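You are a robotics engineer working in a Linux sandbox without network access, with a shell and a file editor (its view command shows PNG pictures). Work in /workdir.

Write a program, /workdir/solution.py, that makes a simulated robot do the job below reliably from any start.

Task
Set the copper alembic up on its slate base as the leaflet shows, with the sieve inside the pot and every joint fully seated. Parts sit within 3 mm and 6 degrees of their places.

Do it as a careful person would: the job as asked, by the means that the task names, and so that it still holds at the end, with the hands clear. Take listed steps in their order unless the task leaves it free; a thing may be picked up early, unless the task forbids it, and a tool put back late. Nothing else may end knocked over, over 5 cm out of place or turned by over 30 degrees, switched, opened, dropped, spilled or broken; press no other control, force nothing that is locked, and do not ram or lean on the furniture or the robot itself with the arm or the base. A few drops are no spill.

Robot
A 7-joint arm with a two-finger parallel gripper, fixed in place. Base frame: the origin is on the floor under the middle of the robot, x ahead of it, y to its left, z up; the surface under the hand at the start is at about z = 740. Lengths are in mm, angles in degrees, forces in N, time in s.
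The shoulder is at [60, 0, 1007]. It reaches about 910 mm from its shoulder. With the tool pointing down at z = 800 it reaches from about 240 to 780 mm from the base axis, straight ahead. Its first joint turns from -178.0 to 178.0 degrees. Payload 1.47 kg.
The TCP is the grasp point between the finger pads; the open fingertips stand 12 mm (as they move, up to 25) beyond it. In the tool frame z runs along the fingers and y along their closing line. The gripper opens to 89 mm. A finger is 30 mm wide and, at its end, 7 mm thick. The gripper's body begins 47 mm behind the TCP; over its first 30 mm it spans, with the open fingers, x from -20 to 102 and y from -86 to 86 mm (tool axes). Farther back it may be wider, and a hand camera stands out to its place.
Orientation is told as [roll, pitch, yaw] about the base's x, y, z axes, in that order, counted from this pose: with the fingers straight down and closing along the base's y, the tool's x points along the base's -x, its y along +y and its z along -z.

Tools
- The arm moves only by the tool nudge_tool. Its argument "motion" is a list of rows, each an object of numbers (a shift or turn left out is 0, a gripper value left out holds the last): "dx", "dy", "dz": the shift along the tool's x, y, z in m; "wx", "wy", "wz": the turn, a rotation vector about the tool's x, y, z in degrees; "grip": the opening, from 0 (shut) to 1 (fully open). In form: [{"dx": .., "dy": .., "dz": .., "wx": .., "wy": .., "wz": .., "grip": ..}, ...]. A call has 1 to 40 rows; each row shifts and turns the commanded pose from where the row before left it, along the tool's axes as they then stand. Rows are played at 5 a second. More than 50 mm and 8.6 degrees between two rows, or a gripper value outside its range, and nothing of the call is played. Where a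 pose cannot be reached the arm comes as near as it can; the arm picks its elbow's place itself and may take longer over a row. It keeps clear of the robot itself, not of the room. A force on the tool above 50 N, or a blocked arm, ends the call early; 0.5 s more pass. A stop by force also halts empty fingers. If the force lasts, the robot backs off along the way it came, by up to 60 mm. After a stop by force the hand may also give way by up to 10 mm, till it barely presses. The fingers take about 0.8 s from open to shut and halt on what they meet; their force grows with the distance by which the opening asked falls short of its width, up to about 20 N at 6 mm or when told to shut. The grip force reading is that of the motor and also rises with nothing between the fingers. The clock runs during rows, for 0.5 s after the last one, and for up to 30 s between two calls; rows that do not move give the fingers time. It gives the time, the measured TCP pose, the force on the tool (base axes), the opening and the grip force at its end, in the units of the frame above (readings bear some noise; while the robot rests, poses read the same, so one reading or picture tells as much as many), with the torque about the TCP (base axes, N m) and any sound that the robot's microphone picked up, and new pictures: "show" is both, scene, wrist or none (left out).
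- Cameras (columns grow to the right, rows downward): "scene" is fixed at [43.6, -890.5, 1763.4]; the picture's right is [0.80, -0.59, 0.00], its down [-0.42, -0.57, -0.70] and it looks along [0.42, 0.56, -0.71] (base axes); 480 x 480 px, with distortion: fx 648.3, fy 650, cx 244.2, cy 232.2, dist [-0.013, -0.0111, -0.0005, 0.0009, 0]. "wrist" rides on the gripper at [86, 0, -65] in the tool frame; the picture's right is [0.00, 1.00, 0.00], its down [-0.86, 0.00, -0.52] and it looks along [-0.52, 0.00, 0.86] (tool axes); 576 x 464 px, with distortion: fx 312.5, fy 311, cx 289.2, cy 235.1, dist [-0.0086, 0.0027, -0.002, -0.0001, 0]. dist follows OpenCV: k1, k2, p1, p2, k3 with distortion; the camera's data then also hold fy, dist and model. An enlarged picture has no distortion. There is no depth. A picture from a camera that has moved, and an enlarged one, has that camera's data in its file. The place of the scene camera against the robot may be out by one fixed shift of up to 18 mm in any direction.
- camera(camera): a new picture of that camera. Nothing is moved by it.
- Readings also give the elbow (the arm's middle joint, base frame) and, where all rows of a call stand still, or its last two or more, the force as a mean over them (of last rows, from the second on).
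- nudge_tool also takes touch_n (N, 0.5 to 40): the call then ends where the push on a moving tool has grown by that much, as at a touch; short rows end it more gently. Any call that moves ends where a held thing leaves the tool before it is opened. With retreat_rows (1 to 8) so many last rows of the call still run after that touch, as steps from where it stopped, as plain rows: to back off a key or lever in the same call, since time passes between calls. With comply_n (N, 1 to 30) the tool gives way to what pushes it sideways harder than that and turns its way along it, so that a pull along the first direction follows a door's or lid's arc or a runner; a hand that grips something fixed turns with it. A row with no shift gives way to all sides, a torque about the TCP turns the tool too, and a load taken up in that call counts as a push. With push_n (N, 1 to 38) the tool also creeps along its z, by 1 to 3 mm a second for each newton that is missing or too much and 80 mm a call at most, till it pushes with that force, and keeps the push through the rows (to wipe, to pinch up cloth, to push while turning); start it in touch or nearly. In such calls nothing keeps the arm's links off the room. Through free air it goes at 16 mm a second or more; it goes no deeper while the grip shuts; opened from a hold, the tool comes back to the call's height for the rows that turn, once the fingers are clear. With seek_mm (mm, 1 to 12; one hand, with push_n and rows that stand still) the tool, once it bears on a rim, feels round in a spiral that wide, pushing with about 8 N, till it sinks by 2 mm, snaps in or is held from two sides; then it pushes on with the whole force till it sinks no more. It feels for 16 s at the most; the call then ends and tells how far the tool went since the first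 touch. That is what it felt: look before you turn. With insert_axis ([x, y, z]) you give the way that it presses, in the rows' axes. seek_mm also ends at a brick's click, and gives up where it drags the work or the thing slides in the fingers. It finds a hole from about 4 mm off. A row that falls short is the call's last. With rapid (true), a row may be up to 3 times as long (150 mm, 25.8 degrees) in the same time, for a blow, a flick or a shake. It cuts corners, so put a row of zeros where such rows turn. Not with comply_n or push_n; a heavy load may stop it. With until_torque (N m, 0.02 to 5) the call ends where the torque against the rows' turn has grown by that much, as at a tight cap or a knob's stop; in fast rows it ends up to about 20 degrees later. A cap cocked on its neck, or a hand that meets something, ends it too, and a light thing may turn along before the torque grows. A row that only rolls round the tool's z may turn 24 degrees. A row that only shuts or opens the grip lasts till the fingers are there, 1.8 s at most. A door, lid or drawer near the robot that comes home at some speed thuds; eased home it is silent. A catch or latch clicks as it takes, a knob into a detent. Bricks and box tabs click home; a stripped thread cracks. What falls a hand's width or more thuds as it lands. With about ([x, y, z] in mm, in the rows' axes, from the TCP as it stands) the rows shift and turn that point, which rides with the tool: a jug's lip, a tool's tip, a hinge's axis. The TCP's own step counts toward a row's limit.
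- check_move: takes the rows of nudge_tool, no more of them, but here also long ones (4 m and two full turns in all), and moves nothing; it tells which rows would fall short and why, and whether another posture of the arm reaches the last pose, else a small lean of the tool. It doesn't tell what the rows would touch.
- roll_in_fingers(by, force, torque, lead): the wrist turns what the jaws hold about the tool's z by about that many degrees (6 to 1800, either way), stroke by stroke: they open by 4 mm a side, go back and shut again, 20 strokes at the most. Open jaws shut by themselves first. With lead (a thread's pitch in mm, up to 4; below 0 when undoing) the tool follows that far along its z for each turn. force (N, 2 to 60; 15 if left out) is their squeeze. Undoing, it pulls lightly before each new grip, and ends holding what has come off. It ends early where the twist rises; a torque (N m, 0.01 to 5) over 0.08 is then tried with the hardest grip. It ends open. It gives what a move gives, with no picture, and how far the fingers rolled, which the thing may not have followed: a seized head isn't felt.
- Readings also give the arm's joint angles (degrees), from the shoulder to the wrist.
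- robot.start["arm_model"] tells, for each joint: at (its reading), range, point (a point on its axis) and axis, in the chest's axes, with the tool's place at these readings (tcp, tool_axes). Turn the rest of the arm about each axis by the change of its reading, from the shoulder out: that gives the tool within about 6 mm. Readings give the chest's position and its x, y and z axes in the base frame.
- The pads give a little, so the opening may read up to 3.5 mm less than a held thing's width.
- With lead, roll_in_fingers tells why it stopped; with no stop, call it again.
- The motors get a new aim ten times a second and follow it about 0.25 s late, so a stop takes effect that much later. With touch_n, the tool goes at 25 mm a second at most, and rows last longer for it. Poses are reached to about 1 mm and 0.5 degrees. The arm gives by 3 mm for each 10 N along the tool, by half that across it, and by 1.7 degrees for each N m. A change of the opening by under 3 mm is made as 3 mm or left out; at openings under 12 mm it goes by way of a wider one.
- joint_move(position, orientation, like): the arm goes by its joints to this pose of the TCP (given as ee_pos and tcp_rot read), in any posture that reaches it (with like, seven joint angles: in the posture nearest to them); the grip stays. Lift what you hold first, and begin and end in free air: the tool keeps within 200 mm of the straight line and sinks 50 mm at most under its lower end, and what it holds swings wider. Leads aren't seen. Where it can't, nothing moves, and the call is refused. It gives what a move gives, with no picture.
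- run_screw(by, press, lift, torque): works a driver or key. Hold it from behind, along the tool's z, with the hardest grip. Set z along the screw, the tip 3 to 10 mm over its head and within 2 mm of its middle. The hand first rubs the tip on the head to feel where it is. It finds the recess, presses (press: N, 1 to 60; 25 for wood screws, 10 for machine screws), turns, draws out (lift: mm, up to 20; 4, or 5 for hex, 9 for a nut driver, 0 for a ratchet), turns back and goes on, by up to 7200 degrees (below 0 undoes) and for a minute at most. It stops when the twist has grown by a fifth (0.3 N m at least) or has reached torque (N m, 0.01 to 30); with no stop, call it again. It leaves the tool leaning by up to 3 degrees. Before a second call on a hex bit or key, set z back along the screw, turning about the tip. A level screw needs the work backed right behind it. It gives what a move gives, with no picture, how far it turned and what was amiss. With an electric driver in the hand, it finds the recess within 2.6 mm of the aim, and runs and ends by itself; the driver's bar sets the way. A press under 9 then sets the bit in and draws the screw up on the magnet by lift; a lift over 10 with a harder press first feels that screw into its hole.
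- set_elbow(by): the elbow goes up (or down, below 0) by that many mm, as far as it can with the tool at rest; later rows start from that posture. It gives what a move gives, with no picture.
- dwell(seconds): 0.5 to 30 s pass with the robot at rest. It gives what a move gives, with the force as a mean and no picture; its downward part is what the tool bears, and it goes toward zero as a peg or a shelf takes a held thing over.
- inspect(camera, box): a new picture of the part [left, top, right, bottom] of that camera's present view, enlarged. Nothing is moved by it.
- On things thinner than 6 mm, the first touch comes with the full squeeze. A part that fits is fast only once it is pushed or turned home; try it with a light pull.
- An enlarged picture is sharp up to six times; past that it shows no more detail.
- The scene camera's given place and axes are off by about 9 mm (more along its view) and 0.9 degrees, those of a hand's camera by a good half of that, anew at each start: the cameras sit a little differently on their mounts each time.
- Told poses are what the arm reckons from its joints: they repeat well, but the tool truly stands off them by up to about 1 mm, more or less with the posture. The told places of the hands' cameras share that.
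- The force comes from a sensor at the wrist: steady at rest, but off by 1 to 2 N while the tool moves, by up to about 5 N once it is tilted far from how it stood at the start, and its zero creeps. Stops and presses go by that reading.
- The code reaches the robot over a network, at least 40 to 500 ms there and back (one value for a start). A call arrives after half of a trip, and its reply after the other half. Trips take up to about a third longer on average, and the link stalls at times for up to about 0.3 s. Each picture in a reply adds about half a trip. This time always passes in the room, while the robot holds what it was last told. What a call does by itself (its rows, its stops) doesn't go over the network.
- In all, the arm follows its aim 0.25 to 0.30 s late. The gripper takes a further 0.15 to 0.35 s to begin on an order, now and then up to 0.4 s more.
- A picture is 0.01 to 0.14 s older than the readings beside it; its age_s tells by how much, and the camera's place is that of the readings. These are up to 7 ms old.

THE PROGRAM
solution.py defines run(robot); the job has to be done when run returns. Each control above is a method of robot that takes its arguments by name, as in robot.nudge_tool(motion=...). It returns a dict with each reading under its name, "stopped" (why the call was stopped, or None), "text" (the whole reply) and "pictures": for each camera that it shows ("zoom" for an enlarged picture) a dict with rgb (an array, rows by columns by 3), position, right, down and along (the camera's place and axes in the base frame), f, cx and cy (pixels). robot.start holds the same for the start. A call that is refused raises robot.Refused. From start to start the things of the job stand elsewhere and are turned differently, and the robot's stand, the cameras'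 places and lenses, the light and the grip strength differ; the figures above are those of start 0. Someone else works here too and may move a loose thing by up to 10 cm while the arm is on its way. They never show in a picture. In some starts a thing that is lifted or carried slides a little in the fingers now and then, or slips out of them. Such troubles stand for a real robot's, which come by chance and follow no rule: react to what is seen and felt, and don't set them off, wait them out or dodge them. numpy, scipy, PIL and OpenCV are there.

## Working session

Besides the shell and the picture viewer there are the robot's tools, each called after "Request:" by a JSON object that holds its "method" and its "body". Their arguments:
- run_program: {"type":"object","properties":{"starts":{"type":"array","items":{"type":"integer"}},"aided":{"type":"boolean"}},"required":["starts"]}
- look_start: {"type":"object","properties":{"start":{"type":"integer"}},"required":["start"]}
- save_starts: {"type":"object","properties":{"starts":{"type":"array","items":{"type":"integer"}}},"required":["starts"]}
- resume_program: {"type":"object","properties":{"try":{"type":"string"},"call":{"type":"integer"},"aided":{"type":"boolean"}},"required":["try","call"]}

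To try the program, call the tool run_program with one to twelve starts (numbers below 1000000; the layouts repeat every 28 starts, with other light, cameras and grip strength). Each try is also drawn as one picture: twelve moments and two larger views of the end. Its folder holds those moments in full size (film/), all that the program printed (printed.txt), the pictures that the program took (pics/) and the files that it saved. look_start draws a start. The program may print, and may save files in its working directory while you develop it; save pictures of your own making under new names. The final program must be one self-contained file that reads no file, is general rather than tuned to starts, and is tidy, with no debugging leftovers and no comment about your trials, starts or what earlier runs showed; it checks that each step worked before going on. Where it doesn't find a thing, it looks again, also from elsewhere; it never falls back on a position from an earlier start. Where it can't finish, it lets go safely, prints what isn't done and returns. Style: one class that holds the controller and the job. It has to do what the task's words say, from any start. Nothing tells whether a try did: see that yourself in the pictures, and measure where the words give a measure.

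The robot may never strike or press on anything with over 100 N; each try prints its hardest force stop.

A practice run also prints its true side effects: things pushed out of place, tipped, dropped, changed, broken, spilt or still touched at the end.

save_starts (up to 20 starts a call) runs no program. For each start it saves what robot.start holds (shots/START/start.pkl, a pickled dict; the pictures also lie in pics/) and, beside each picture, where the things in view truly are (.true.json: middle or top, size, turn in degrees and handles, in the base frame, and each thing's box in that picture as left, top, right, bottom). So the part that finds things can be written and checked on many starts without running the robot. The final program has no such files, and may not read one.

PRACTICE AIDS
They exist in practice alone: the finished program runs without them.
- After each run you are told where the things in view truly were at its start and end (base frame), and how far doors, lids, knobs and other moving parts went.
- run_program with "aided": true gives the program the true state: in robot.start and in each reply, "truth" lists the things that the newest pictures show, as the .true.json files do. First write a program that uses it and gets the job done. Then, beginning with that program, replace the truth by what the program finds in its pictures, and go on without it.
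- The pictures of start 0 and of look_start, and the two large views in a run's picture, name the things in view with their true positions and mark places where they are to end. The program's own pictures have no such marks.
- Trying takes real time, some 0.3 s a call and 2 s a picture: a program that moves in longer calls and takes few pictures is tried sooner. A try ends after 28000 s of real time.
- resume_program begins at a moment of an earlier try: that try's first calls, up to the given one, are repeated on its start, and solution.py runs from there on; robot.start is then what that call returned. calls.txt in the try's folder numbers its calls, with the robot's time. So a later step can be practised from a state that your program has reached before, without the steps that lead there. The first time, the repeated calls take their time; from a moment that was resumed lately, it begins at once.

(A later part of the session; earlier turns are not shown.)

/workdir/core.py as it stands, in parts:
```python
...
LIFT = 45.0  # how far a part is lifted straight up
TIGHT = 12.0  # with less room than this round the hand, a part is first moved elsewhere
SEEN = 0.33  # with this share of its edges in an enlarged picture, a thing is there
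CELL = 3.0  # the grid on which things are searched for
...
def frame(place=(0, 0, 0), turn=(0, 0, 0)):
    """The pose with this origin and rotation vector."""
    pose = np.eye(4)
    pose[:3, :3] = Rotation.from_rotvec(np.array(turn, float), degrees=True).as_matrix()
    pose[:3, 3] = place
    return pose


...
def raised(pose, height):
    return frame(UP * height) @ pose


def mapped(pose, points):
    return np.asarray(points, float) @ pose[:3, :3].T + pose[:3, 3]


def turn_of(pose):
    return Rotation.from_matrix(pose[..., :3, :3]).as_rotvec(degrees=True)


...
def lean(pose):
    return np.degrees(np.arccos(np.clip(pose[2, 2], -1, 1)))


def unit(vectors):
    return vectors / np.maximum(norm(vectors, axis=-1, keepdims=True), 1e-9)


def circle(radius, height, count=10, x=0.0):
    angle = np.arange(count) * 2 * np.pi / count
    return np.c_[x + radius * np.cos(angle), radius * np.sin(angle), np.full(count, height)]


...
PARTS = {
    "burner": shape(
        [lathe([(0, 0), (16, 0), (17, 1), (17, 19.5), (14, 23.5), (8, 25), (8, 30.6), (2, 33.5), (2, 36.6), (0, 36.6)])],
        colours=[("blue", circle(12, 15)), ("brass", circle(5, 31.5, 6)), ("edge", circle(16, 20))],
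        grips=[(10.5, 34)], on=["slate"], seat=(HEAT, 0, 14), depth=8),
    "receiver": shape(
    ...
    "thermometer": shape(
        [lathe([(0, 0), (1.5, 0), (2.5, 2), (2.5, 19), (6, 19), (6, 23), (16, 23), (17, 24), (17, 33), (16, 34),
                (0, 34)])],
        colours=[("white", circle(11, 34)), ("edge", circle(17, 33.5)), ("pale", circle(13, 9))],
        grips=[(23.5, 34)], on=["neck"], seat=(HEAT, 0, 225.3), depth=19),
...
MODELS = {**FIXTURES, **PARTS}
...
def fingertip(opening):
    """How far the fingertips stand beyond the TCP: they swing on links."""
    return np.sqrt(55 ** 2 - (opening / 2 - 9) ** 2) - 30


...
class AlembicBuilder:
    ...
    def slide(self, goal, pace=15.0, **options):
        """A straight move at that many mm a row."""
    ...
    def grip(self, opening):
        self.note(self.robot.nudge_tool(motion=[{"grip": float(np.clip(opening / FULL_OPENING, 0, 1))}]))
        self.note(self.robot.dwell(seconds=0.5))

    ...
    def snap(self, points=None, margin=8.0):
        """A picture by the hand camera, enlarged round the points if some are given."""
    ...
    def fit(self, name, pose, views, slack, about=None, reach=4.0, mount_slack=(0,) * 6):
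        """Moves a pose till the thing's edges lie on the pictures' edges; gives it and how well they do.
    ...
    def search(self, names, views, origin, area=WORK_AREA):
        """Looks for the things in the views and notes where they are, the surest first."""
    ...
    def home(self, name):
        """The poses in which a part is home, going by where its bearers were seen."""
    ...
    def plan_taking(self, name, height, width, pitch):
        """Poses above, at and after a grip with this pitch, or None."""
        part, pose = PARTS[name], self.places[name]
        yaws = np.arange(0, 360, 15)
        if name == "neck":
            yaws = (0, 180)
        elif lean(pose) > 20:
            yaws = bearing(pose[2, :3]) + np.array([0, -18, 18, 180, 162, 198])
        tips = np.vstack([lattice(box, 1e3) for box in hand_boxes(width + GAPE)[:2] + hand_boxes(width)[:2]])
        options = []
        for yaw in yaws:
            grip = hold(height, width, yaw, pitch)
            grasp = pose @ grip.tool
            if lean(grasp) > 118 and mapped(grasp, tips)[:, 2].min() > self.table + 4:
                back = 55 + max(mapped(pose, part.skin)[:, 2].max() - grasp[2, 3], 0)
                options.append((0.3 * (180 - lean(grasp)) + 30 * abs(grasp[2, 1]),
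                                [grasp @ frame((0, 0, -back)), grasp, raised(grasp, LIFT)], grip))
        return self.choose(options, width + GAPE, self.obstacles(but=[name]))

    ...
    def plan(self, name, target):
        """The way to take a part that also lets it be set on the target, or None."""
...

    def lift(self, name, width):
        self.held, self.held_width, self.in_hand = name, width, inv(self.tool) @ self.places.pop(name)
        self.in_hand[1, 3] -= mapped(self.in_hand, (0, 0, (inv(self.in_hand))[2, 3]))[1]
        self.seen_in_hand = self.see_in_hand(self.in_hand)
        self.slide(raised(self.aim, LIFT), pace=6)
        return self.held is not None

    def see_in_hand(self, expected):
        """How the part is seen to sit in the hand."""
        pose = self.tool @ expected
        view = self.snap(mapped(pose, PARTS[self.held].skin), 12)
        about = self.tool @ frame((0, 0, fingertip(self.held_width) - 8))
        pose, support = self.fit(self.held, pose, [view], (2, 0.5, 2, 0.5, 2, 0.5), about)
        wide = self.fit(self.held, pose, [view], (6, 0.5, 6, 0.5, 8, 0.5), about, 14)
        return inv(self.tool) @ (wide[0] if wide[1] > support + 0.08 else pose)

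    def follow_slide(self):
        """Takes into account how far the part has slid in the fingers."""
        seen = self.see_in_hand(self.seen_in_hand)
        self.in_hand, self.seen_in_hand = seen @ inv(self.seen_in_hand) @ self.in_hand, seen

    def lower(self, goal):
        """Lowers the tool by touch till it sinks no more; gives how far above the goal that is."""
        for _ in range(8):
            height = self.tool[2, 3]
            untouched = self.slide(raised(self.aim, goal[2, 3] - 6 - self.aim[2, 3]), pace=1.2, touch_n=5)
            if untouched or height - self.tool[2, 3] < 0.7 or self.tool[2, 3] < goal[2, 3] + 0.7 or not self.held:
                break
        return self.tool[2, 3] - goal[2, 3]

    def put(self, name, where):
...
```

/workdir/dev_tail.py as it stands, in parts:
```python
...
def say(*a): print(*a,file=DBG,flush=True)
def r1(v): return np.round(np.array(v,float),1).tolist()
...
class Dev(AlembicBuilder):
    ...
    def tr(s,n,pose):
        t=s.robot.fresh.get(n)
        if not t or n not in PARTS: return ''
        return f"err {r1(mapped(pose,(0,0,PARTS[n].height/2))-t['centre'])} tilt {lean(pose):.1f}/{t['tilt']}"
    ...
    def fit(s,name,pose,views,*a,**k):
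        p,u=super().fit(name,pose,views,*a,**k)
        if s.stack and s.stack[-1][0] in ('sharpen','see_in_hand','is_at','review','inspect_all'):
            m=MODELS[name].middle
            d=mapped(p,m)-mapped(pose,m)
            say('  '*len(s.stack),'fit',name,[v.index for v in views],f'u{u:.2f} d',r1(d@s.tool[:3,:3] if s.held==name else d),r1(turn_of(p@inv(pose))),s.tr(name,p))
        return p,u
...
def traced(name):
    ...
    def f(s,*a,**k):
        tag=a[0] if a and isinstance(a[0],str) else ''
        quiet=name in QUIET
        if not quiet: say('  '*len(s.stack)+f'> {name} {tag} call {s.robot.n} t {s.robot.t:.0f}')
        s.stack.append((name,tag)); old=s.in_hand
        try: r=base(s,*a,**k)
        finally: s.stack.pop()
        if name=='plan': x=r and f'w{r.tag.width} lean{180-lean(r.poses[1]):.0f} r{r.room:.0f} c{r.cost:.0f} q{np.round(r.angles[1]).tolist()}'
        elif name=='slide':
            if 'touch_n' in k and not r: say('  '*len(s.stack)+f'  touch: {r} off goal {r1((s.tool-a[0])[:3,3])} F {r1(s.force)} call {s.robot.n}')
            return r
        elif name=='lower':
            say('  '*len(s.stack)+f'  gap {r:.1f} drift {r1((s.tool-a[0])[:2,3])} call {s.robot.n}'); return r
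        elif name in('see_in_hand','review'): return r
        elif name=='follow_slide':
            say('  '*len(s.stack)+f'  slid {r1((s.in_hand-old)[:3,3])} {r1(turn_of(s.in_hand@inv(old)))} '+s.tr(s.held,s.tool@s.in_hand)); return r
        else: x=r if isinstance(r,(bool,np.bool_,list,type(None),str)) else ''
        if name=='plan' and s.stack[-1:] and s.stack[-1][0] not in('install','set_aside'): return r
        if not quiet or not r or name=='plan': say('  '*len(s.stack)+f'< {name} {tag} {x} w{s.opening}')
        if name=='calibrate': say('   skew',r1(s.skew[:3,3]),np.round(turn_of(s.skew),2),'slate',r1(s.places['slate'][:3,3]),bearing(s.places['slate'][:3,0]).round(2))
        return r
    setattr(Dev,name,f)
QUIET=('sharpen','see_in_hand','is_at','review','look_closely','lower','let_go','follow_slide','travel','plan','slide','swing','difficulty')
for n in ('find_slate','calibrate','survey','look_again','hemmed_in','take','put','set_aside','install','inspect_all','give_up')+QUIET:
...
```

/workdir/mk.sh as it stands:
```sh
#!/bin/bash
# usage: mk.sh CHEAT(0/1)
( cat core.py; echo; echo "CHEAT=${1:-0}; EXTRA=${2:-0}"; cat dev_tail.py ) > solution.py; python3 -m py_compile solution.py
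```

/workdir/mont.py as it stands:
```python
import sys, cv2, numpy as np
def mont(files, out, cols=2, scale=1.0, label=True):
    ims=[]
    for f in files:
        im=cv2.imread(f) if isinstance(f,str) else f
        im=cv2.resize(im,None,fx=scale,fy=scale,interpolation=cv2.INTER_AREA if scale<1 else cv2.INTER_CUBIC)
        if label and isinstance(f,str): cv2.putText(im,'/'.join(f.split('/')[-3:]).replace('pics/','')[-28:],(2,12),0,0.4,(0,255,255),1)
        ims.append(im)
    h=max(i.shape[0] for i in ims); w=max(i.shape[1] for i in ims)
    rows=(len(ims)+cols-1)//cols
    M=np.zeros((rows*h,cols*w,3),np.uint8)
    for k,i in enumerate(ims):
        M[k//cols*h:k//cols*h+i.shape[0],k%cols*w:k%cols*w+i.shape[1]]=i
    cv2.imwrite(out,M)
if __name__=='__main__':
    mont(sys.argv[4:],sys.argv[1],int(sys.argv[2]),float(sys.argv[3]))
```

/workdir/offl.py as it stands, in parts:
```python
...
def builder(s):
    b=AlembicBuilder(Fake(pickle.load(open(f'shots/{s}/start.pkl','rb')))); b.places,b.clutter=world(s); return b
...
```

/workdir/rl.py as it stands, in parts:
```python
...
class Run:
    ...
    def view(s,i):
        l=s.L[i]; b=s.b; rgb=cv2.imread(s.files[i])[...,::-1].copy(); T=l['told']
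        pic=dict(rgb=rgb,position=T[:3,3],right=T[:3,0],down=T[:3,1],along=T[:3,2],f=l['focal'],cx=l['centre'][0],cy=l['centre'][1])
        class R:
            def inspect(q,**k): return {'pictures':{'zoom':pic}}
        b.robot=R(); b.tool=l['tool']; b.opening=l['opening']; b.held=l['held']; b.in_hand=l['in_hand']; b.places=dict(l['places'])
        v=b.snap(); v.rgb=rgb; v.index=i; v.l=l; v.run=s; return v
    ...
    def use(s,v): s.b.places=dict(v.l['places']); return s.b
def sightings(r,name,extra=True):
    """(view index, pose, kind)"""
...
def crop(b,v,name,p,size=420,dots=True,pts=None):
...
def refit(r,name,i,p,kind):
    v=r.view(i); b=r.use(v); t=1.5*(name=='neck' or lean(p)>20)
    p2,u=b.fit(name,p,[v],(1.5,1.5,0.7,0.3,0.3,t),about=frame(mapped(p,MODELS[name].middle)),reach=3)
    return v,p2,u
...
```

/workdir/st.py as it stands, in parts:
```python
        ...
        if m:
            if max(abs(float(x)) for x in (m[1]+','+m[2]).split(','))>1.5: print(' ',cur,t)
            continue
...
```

Request:
{"method": "run_program", "body": {"starts": [1,10], "aided": true}}

```text
start 1: the program ran to its end; ended at 1001 s after 572 calls; force stops 0; side effects: none; picture: runs/013_start1/film.png
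truly, at the start (base frame, mm): spirit burner middle [336.0, 598.0, 758.0], turned 142.0 degrees; glass receiver middle [541.0, 145.0, 760.0], turned -153.0 degrees; black stove middle [554.0, 463.0, 766.0], turned 22.0 degrees; brass stand middle [200.0, 557.0, 773.0], turned -135.0 degrees; copper pot middle [274.0, 384.0, 774.0], turned 129.0 degrees; plant sieve middle [383.0, 460.0, 756.0], turned -90.0 degrees; copper column middle [376.0, 286.0, 763.0], turned 75.0 degrees; onion dome middle [312.0, 506.0, 769.0], turned 57.0 degrees; cooling bucket middle [594.0, 67.0, 776.0], turned 121.0 degrees; cooling coil middle [699.0, 82.0, 763.0], turned 41.0 degrees; swan neck middle [746.0, 195.0, 803.0], turned -45.0 degrees; dial thermometer middle [841.0, 224.0, 757.0], turned 14.0 degrees
truly, at the end (base frame, mm): glass receiver middle [576.0, 287.0, 774.0], turned -138.0 degrees; black stove middle [485.0, 379.0, 780.0], turned 22.0 degrees; brass stand middle [576.0, 286.0, 787.0], turned 180.0 degrees; copper pot middle [485.0, 379.0, 833.0], turned 114.0 degrees; cooling bucket middle [576.0, 285.0, 849.0], turned 150.0 degrees; cooling coil middle [576.0, 285.0, 853.0], turned -140.0 degrees; swan neck middle [531.0, 332.0, 941.0], turned -46.0 degrees; dial thermometer middle [841.0, 224.0, 757.0], turned 14.0 degrees; slate alembic base middle [530.0, 332.0, 751.0], turned -45.0 degrees; alembic leaflet middle [707.0, 608.0, 873.0], turned -31.0 degrees
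Not set up: thermometer

start 10: the program ran to its end; ended at 1074 s after 573 calls; force stops 0; side effects: none; picture: runs/013_start10/film.png
truly, at the start (base frame, mm): spirit burner middle [292.0, 619.0, 758.0], turned -36.0 degrees; glass receiver middle [574.0, 129.0, 760.0], turned 143.0 degrees; black stove middle [401.0, 291.0, 766.0], turned 110.0 degrees; brass stand middle [221.0, 666.0, 773.0], turned -141.0 degrees; copper pot middle [312.0, 765.0, 774.0], turned -60.0 degrees; plant sieve middle [579.0, 39.0, 756.0], turned -2.0 degrees; copper column middle [278.0, 527.0, 763.0], turned 92.0 degrees; onion dome middle [417.0, 575.0, 769.0], turned 170.0 degrees; cooling bucket middle [510.0, 164.0, 776.0], turned 114.0 degrees; cooling coil middle [619.0, 54.0, 763.0], turned -25.0 degrees; swan neck middle [711.0, 230.0, 803.0], turned -45.0 degrees; dial thermometer middle [576.0, 433.0, 757.0], turned -153.0 degrees; blue capped bottle middle [68.0, 597.0, 777.0], turned -45.0 degrees; pink capped bottle middle [113.0, 642.0, 777.0], turned -45.0 degrees; orange capped bottle middle [23.0, 641.0, 777.0], turned -45.0 degrees; black capped bottle middle [68.0, 687.0, 777.0], turned -45.0 degrees
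truly, at the end (base frame, mm): spirit burner middle [449.0, 414.0, 772.0], turned -51.0 degrees; glass receiver middle [541.0, 323.0, 774.0], turned 180.0 degrees; black stove middle [449.0, 414.0, 780.0], turned 126.0 degrees; brass stand middle [541.0, 322.0, 787.0], turned 174.0 degrees; copper pot middle [449.0, 414.0, 833.0], turned -90.0 degrees; copper column middle [449.0, 414.0, 880.0], turned 62.0 degrees; onion dome middle [449.0, 415.0, 922.0], turned 154.0 degrees; cooling bucket middle [540.0, 322.0, 849.0], turned 129.0 degrees; cooling coil middle [540.0, 322.0, 853.0], turned 79.0 degrees; swan neck middle [494.0, 369.0, 941.0], turned -46.0 degrees; dial thermometer middle [449.0, 415.0, 982.0], turned -153.0 degrees; slate alembic base middle [495.0, 368.0, 751.0], turned -45.0 degrees; alembic leaflet middle [687.0, 612.0, 873.0], turned -39.0 degrees
The alembic is set up.
```

```bash
cd /workdir; python3 st.py runs/013_start1 runs/013_start10 | cut -c1-170 | head -90
```

```text
== runs/013_start1
  fit receiver [34] u0.49 d [-3.7, -0.2, 1.8] [-2.8, -0.6, -0.0] err [0.7, -4.4, -2.3] tilt 2.5/0
  receiver slid [0.1, 0.1, 1.0] [-0.2, 1.7, 0.0] err [0.5, -0.5, -1.5] tilt 1.5/0
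  STOP 340 nudge_tool stopped in row 6: the held thing left the tool; the commanded pose is now the measured one F [0.3, 0.0, 0.2] w 0.0
  < take coil False w0.0
  > look_again coil call 340 t 604
  found coil m0.27 x0.18 e1 lean91
  < look_closely bucket False w17.7
  coil slid [0.3, 0.7, 4.0] [-0.0, -2.2, 0.2] err [-0.6, 0.4, 2.1] tilt 2.3/3
  coil gap 2.4 drift [2.0, -3.3] call 382
  fit coil [92] u0.34 d [1.2, -1.8, 0.0] [0.0, 0.0, -0.0] err [-0.2, -0.7, -0.3] tilt 0.0/0
  fit neck [112] u0.67 d [-2.2, -0.1, 1.1] [2.7, 2.7, -0.1] err [-2.0, 1.6, -3.5] tilt 3.6/1
  fit neck [113] u0.69 d [0.4, -0.0, 1.2] [1.3, 1.3, -0.0] err [-2.1, 2.4, -3.3] tilt 3.8/1
  neck slid [-4.2, 0.1, -0.6] [-0.1, -2.1, 0.1] err [-3.2, 3.3, -2.1] tilt 2.2/1
  fit neck [116] u0.56 d [-1.2, -0.1, 2.0] [-1.5, -1.5, -0.1] err [-1.0, 1.0, -3.8] tilt 4.5/3
  neck slid [4.0, -0.3, 0.2] [0.1, 1.8, 0.0] err [-1.3, 1.0, -1.5] tilt 2.1/3
  fit thermometer [118] u0.28 d [-1.6, -0.9, 0.0] [0.0, 0.0, 0.0] err [-0.7, -0.3, -0.3] tilt 0.0/0
  < sharpen thermometer False w88.8
  < take thermometer False w88.8
  > look_again thermometer call 501 t 902
  found thermometer m0.27 x0.22 e0 lean0
  fit thermometer [123] u0.28 d [-0.5, -0.3, 0.0] [0.0, 0.0, 0.0] err [-0.4, -0.1, -0.3] tilt 0.0/0
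  < sharpen thermometer False w88.8
  < take thermometer False w88.8
  > look_again thermometer call 520 t 929
  found thermometer m0.27 x0.18 e0 lean0
  fit thermometer [128] u0.27 d [-0.4, -0.3, 0.0] [0.0, 0.0, 0.0] err [-0.3, -0.1, -0.3] tilt 0.0/0
  < sharpen thermometer False w88.8
  < take thermometer False w88.8
  > look_again thermometer call 539 t 955
  found thermometer m0.28 x0.22 e0 lean0
  fit thermometer [133] u0.28 d [-0.6, -0.2, 0.0] [0.0, 0.0, 0.0] err [-0.6, -0.1, -0.3] tilt 0.0/0
  < sharpen thermometer False w88.8
  < take thermometer False w88.8
  > look_again thermometer call 558 t 982
  found thermometer m0.27 x0.19 e0 lean0
  < install thermometer False w88.8
  end calls 572 t 1001.1 cpu 90.139785292
  gaps bur-0.0 rec-1.2 sto-0.5 sta-0.2 pot0.0 buc-0.3 sie-0.2 coi2.4 col-0.2 dom-0.1 nec-2.0
== runs/013_start10
  fit burner [25] u0.55 d [-0.4, -0.2, 0.4] [0.9, 0.5, 0.0] err [-0.2, 0.6, -3.1] tilt 1.0/0
  fit burner [25] u0.55 d [-0.0, -0.0, 0.0] [0.1, 0.0, -0.0] err [-0.2, 0.6, -3.1] tilt 1.1/0
  burner gap 5.3 drift [0.1, 0.2] call 104
  fit receiver [37] u0.59 d [-4.0, -0.1, 2.0] [1.5, 2.7, -0.0] err [-3.5, 2.5, -2.4] tilt 3.1/0
  fit stove [50] u0.02 d [0.1, 0.4, -0.1] [0.0, -0.0, -0.0] err [-35.9, 77.1, -0.5] tilt 0.0/0
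  < is_at stove False w73.0
  < take stove False w73.0
  > look_again stove call 204 t 390
  found stove m0.40 x0.00 e1 lean0
  fit bucket [69] u0.62 d [3.3, 0.1, 0.4] [-7.2, -4.2, 0.0] err [-1.1, 3.0, -0.7] tilt 8.6/0
  < look_closely bucket False w17.5
  fit coil [85] u0.37 d [-0.2, -1.2, 0.0] [0.0, 0.0, -0.0] err [1.0, -0.2, -0.4] tilt 0.0/0
  fit neck [117] u0.37 d [0.1, 0.0, -0.2] [-0.9, -0.6, 0.1] err [-1.5, 2.4, -1.8] tilt 0.6/2
  fit neck [117] u0.31 d [-2.9, 0.1, -0.8] [-3.3, -3.5, 0.0] err [0.6, 0.5, -1.0] tilt 5.5/2
  fit thermometer [119] u0.32 d [0.1, -0.3, 0.0] [0.0, 0.0, 0.0] err [-0.5, 0.3, -0.4] tilt 0.0/0
  < sharpen thermometer False w88.9
  < take thermometer False w88.9
  > look_again thermometer call 514 t 961
  found thermometer m0.30 x0.20 e0 lean0
  end calls 573 t 1073.4 cpu 111.030716082
  gaps bur5.3 bur-0.1 rec-0.1 sta0.4 sto-0.3 buc0.0 pot-0.3 coi1.2 sie-0.1 col0.1 dom0.1 nec-1.0 the-0.3
```

```bash
cd /workdir && sed -n '/> install burner/,/< install burner/p' runs/013_start10/dbg.txt | cut -c1-140; sed -n '/> install coil/,/< install coil/p' runs/013_start1/dbg.txt | cut -c1-150 | grep -v "^ *>" ; cat > sh.py <<'E'
from rl import *
import sys
ims=[]
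for a in sys.argv[1:]:
    d,name,idx=a.split(':'); r=Run('runs/'+d)
    for i in map(int,idx.split(',')):
        v=r.view(i); l=v.l; b=r.use(v)
        if name=='-': ims.append(cv2.resize(v.rgb[...,::-1],(480,384))); continue
        p=l['tool']@l['in_hand'] if l['held']==name else l['places'][name]
        p,u=b.fit(name,p,[v],(2,2,.3*(l['held']==name),0,0,0),frame(mapped(p,MODELS[name].middle)))
        ims.append(crop(b,v,name,p,384))
mont(ims,'tmp/m.png',4)
E
python3 sh.py 013_start1:thermometer:118 013_start10:thermometer:119 013_start10:burner:24,25 013_start1:receiver:34 013_start1:neck:112,116 013_start1:coil:92
```

```text
> install burner call 73 t 130
  < plan burner w34 lean0 r30 c3 q[70.0, 50.0, 0.0, 74.0, 0.0, 55.0, 129.0] w88.9
  > take burner call 73 t 130
       fit burner [22] u0.64 d [0.9, -0.1, 0.0] [0.0, 0.0, 0.0] err [-0.1, 0.2, -1.7] tilt 0.0/0
       fit burner [23] u0.66 d [-0.4, 0.4, -0.6] [0.6, 0.4, -0.0] err [-0.4, 0.5, -2.3] tilt 0.7/0
       fit burner [24] u0.60 d [-0.5, 0.2, -0.4] [0.6, 0.4, 0.0] err [-0.6, 0.4, -2.0] tilt 0.8/0
       fit burner [25] u0.55 d [-0.4, -0.2, 0.4] [0.9, 0.5, 0.0] err [-0.2, 0.6, -3.1] tilt 1.0/0
       fit burner [25] u0.55 d [-0.0, -0.0, 0.0] [0.1, 0.0, -0.0] err [-0.2, 0.6, -3.1] tilt 1.1/0
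  < take burner True w33.8
  > put burner call 91 t 193
         fit burner [26] u0.58 d [-0.3, -0.2, 0.1] [0.1, 0.0, -0.0] err [-0.6, 1.1, -2.7] tilt 1.1/0
         fit burner [26] u0.57 d [-0.0, -0.0, 0.0] [0.0, -0.0, -0.0] err [-0.6, 1.1, -2.7] tilt 1.1/0
      slid [-0.3, -0.2, 0.1] [0.0, -0.1, 0.0] err [-0.5, 0.7, -2.3] tilt 0.1/0
       fit slate [27] u0.80 d [0.5, 0.1, 0.0] [0.0, 0.0, 0.0] 
         fit burner [28] u0.62 d [0.4, 0.3, -0.3] [0.1, 0.1, 0.0] err [-0.0, 1.3, -2.1] tilt 1.2/0
         fit burner [28] u0.62 d [0.0, 0.0, -0.0] [0.0, 0.0, 0.0] err [-0.0, 1.3, -2.1] tilt 1.2/0
      slid [0.4, 0.3, -0.3] [-0.0, -0.2, -0.0] err [-0.1, 0.8, -1.7] tilt 0.2/0
        touch: False off goal [0.2, 0.2, 11.4] F [-0.6, 0.0, -0.2] call 103
        touch: False off goal [-0.1, 0.0, 11.3] F [-0.4, 0.0, 0.2] call 104
      gap 5.3 drift [0.1, 0.2] call 104
         fit burner [29] u0.56 d [-0.2, 0.0, 0.8] [-0.1, -0.0, -0.0] err [0.3, 1.2, -2.9] tilt 1.1/0
         fit burner [29] u0.56 d [-0.0, 0.0, 0.0] [-0.0, -0.0, -0.0] err [0.3, 1.2, -2.9] tilt 1.1/0
      slid [-0.2, 0.0, 0.8] [-0.0, 0.1, -0.0] err [0.2, 0.8, -2.5] tilt 0.1/0
       fit slate [30] u0.80 d [0.1, 0.2, 0.0] [0.0, 0.0, 0.0] 
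         fit burner [31] u0.61 d [-0.0, -0.0, -0.5] [0.1, 0.0, -0.0] err [-0.0, 0.9, -2.9] tilt 1.2/0
         fit burner [31] u0.61 d [0.0, -0.0, -0.0] [0.0, -0.0, -0.0] err [0.0, 0.8, -2.9] tilt 1.2/0
      slid [-0.0, -0.0, -0.5] [0.0, -0.1, 0.0] err [-0.1, 0.4, -2.5] tilt 0.2/0
        touch: False off goal [-0.1, 0.2, 5.9] F [0.6, 0.3, 0.6] call 114
      gap -0.1 drift [-0.1, 0.2] call 114
         fit burner [32] u0.59 d [-0.4, 0.2, 0.0] [0.0, 0.0, -0.0] err [-0.1, 0.7, -1.7] tilt 0.0/0
  < put burner True w88.9
< install burner True w88.9
  < plan coil w18 lean18 r16 c41 q[-3.0, 44.0, 5.0, 89.0, 16.0, 34.0, -143.0] w88.3
       fit coil [78] u0.44 d [0.1, -0.2, 0.0] [0.0, -0.0, 0.2] err [0.3, 0.0, 1.0] tilt 90.3/90
       fit coil [79] u0.51 d [0.9, 0.0, -1.7] [0.4, -0.0, 0.3] err [1.2, 0.1, -0.7] tilt 90.5/90
       fit coil [80] u0.46 d [0.8, -0.7, -1.0] [0.3, -0.1, 0.0] err [1.1, -0.6, -0.0] tilt 90.5/90
       fit coil [81] u0.44 d [-1.0, -0.3, 1.0] [0.2, 0.1, 0.2] err [1.2, -0.6, 0.0] tilt 90.5/90
       fit coil [81] u0.43 d [-0.0, -0.0, 0.0] [0.1, 0.0, 0.0] err [1.2, -0.6, 0.0] tilt 90.6/90
   STOP 340 nudge_tool stopped in row 6: the held thing left the tool; the commanded pose is now the measured one F [0.3, 0.0, 0.2] w 0.0
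  < take coil False w0.0
       fit neck [83, 84] u0.62 d [-0.5, 1.8, -0.0] [0.0, 0.0, -0.1] err [-0.1, 1.3, -0.8] tilt 0.0/0
     found coil m0.27 x0.18 e1 lean91 
  < look_again coil True w88.8
  < plan coil w18 lean1 r14 c28 q[3.0, 55.0, 0.0, 65.0, 1.0, 60.0, -129.0] w88.8
       fit coil [86] u0.44 d [0.5, -0.4, 0.0] [-0.0, -0.0, -0.1] err [1.0, -1.0, 0.5] tilt 90.7/90
       fit coil [87] u0.52 d [-0.1, -0.2, -1.3] [0.5, 0.3, -0.1] err [0.9, -1.2, -0.8] tilt 91.3/90
       fit coil [88] u0.51 d [0.1, -0.4, -0.2] [0.4, 0.2, -0.1] err [1.1, -1.4, 0.2] tilt 91.2/90
       fit coil [89] u0.48 d [-0.3, 0.0, -0.0] [0.5, 0.4, -0.1] err [1.0, -1.4, 0.5] tilt 91.4/90
       fit coil [89] u0.49 d [-0.0, -0.0, -0.0] [0.1, 0.0, -0.1] err [1.0, -1.4, 0.5] tilt 91.4/90
  < take coil True w17.7
         fit coil [90] u0.56 d [-0.2, -0.1, 0.7] [-0.2, -0.3, -0.1] err [1.6, -1.7, -0.4] tilt 91.0/90
         fit coil [90] u0.56 d [-0.0, -0.0, 0.0] [0.0, -0.0, -0.1] err [1.6, -1.7, -0.4] tilt 91.0/90
      slid [-0.2, 0.1, 1.1] [-0.0, -0.3, 0.1] err [1.4, -1.5, -0.4] tilt 90.4/90
    < look_closely bucket False w17.7
         fit coil [91] u0.55 d [0.4, 0.5, 1.9] [1.8, 1.2, 0.0] err [-0.6, 0.4, 2.4] tilt 1.7/3
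         fit coil [91] u0.54 d [-0.2, 0.1, 0.5] [0.3, 0.2, 0.0] err [-0.8, 0.8, 2.6] tilt 2.1/3
      slid [0.3, 0.7, 4.0] [-0.0, -2.2, 0.2] err [-0.6, 0.4, 2.1] tilt 2.3/3
        touch: False off goal [1.9, -3.3, 8.4] F [1.6, 1.8, 3.5] call 381
        touch: False off goal [0.1, 0.0, 8.4] F [1.7, 2.1, 3.6] call 382
      gap 2.4 drift [2.0, -3.3] call 382
         fit coil [92] u0.34 d [1.2, -1.8, 0.0] [0.0, 0.0, -0.0] err [-0.2, -0.7, -0.3] tilt 0.0/0
  < put coil True w88.8
< install coil True w88.8
```

View /workdir/tmp/m.png

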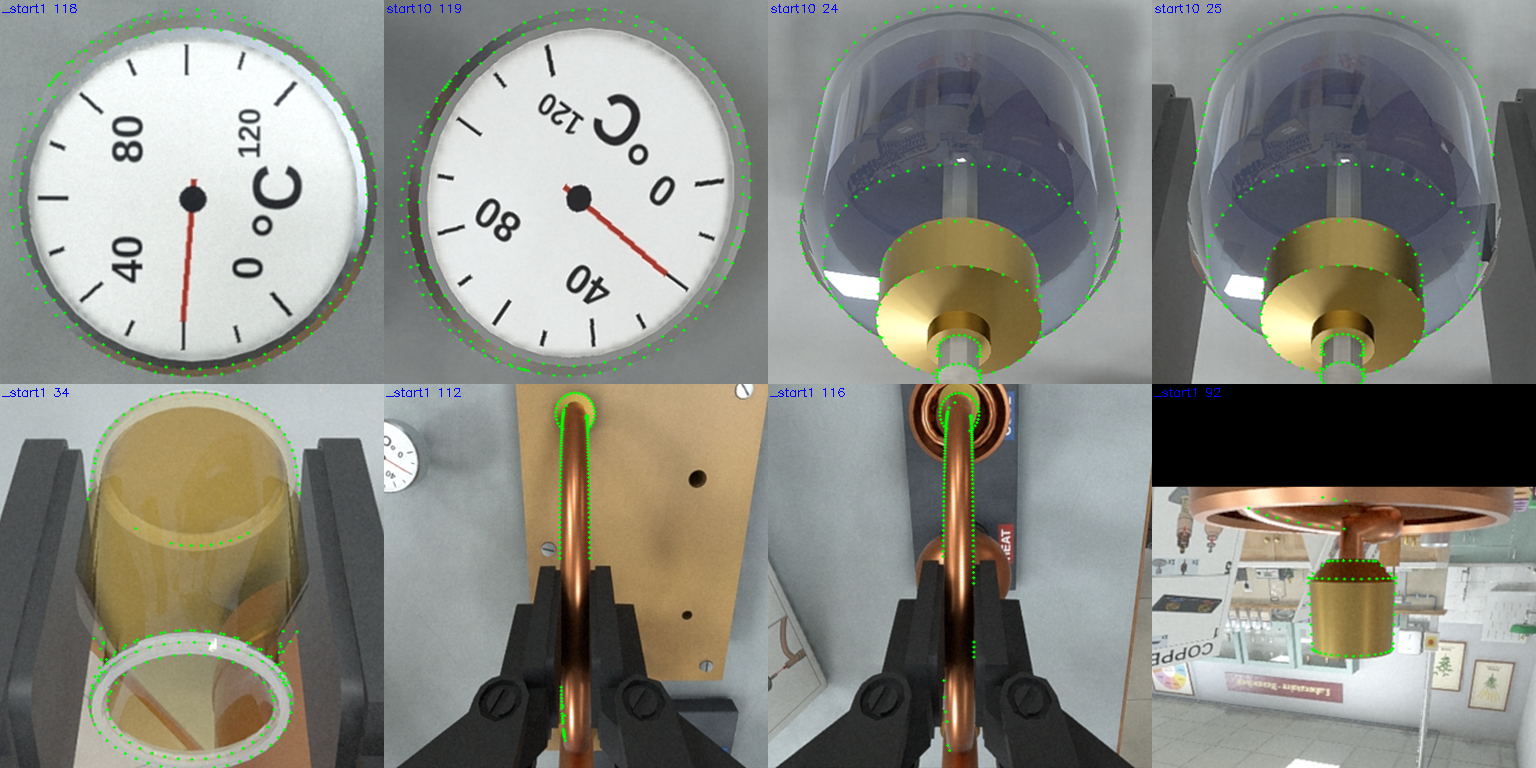

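```bash
cd /workdir && grep -h "skew" runs/013*/dbg.txt; python3 - <<'E'
s=open('core.py').read()
def rep(a,b):
    global s
    assert s.count(a)==1,(a,s.count(a))
    s=s.replace(a,b)
def between(a,b,new):
    global s
    i=s.index(a); j=s.index(b,i); s=s[:i]+new+s[j:]
rep("""(17, 24), (17, 33), (16, 34),
                (0, 34)]""","""(17, 24), (17, 33.3),
                (15, 33.7), (15, 34), (0, 34)]""")
rep('("edge", circle(17, 33.5))','("edge", circle(15.5, 34))')
rep("(8, 30.6), (2, 33.5), (2, 36.6), (0, 36.6)])]","(8, 30.6), (3, 32), (3, 34),\n                (1.7, 34), (1.7, 37), (0, 37)])]")
between("    def lift(self","    def lower(",'''    def lift(self, name, width):
        """Notes how the part sits between the pads, which have centred and squared it, and lifts it."""
        pose = inv(self.tool) @ self.places.pop(name)
        normal = pose[:3, 1] * np.sign(pose[1, 1]) if name == "neck" else unit((0, 1, 0) - pose[1, 2] * pose[:3, 2])
        pose = frame(turn=np.degrees(np.cross(normal, (0, 1, 0)))) @ pose
        pose[1, 3] = 0
        self.held, self.held_width, self.in_hand, self.seen_in_hand = name, width, pose, pose
        self.seen_in_hand = self.fit_in_hand(self.snap(mapped(self.tool @ pose, PARTS[name].skin)), 0.7)[0]
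        self.slide(raised(self.aim, LIFT), pace=6)
        return self.held is not None

    def fit_in_hand(self, view, slack):
        """How the part is seen to sit in the hand, having slid about that far between the pads."""
        about = self.tool @ frame((0, 0, fingertip(self.held_width) - 8))
        pose, support = self.fit(self.held, self.tool @ self.seen_in_hand, [view],
                                 (slack, 0.4, slack, 0.4, 1.5 * slack, 0.4), about, 2.5 * slack)
        return inv(self.tool) @ pose, support

    def follow_slide(self):
        """Takes into account how far the part has slid in the fingers, if it clearly has."""
        seen = self.seen_in_hand
        view = self.snap(mapped(self.tool @ seen, PARTS[self.held].skin), 12)
        best = self.support(self.held, self.tool @ seen, [view])
        for slack in (1, 3, 8):
            pose, support = self.fit_in_hand(view, slack)
            if support > best + 0.07:
                seen, best = pose, support
        self.in_hand, self.seen_in_hand = seen @ inv(self.seen_in_hand) @ self.in_hand, seen

''')
rep('''        for _ in range(8):
            height = self.tool[2, 3]
            untouched = self.slide(raised(self.aim, goal[2, 3] - 6 - self.aim[2, 3]), pace=1.2, touch_n=5)
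            if untouched or height - self.tool[2, 3] < 0.7 or self.tool[2, 3] < goal[2, 3] + 0.7 or not self.held:
                break
''','''        force = 5
        while force < 12 and self.held:
            height = self.tool[2, 3]
            untouched = self.slide(raised(self.aim, goal[2, 3] - 6 - self.aim[2, 3]), pace=1.2, touch_n=force)
            if untouched or self.tool[2, 3] < goal[2, 3] + 1:
                break
            force += 4 * (height - self.tool[2, 3] < 0.7)
''')
rep("options.append((0.3 * (180 - lean(grasp)) + 30 * abs(grasp[2, 1]),","blind = name == \"neck\" and grip.tool[0, 0] > 0\n                options.append((0.3 * (180 - lean(grasp)) + 30 * abs(grasp[2, 1]) + 25 * blind,")
rep("SEEN = 0.33","SEEN = 0.3")
open('core.py','w').write(s)
s=open('dev_tail.py').read()
rep("('sharpen','see_in_hand','is_at','review','inspect_all')","('sharpen','is_at','review','inspect_all')")
rep("QUIET=('sharpen','see_in_hand',","QUIET=('sharpen','lift',")
rep("        elif name in('see_in_hand','review'): return r\n","""        elif name=='review': return r
        elif name=='lift':
            t=s.robot.fresh.get(tag); s.t0=t and mapped(inv(s.log[-1]['tool']),t['centre'])
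            say('  '*len(s.stack)+f'  grip bias {r1((s.seen_in_hand-s.in_hand)[:3,3])} {r1(turn_of(s.seen_in_hand@inv(s.in_hand)))} w{s.opening} {r}'); return r
""")
rep("""            say('  '*len(s.stack)+f'  slid {r1((s.in_hand-old)[:3,3])} {r1(turn_of(s.in_hand@inv(old)))} '+s.tr(s.held,s.tool@s.in_hand)); return r""",
"""            t=s.robot.fresh.get(s.held); c=(0,0,PARTS[s.held].height/2)
            say('  '*len(s.stack)+f'  slid {r1(mapped(s.in_hand,c)-mapped(old,c))} {r1(turn_of(s.in_hand@inv(old)))} view {len(s.log)-1} true {r1(mapped(inv(s.tool),t["centre"])-s.t0) if t and s.t0 is not None else [0]} '+s.tr(s.held,s.tool@s.in_hand)); return r""")
open('dev_tail.py','w').write(s)
s=open('st.py').read()
rep("""m=re.search(r'slid \\[(.*?)\\] \\[(.*?)\\]',l)""","""m=re.search(r'slid \\[(.*?)\\] \\[(.*?)\\].*true \\[(.*?)\\]',l)""")
rep("(m[1]+','+m[2]).split(','))>1.5","(m[1]+','+m[2]+','+m[3]).split(','))>1.8")
open('st.py','w').write(s)
E
export OMP_NUM_THREADS=1 OPENBLAS_NUM_THREADS=1
python3 - <<'E'
from rl import *
for d,idx in (('013_start1',(118,123)),('013_start10',(119,)),('010_start2',(99,100,101,103))):
    r=Run('runs/'+d)
    for i,p,k in sightings(r,'thermometer',False):
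        if i in idx: print(d,i,round(refit(r,'thermometer',i,p,k)[2],2),end='; ')
print()
from offl import *
for s in range(28):
    b=builder(s)
    for n in PARTS:
        if n not in('neck','thermometer'): b.places[n]=b.home(n).poses[0]; b.done.append(n)
    p=b.plan('neck',b.home('neck')); print(s,int(p.tag.tool[0,0]>0),round(180-lean(p.poses[1])),round(p.cost),end=' | ')
E
./mk.sh
```

```text
   skew [2.5, 2.9, 4.0] [ 0.39 -0.44  0.32] slate [529.9, 332.6, 739.7] -45.08
   skew [-0.5, 1.9, 3.9] [ 0.15 -0.41 -0.76] slate [494.9, 368.5, 739.6] -44.77
013_start1 118 0.49; 013_start1 123 0.49; 013_start10 119 0.58; 010_start2 99 0.64; 010_start2 100 0.42; 010_start2 101 0.43; 010_start2 103 0.47; 
0 0 24 11 | 1 0 12 6 | 2 0 0 1 | 3 0 0 1 | 4 0 0 1 | 5 0 12 5 | 6 0 0 1 | 7 0 0 1 | 8 0 0 0 | 9 0 0 1 | 10 0 0 0 | 11 0 0 1 | 12 0 0 1 | 13 0 0 1 | 14 0 0 2 | 15 0 0 1 | 16 0 0 0 | 17 0 12 5 | 18 0 0 0 | 19 0 0 1 | 20 0 36 45 | 21 0 0 1 | 22 0 0 1 | 23 0 12 5 | 24 0 0 1 | 25 0 12 6 | 26 0 0 2 | 27 0 0 0 | 
```

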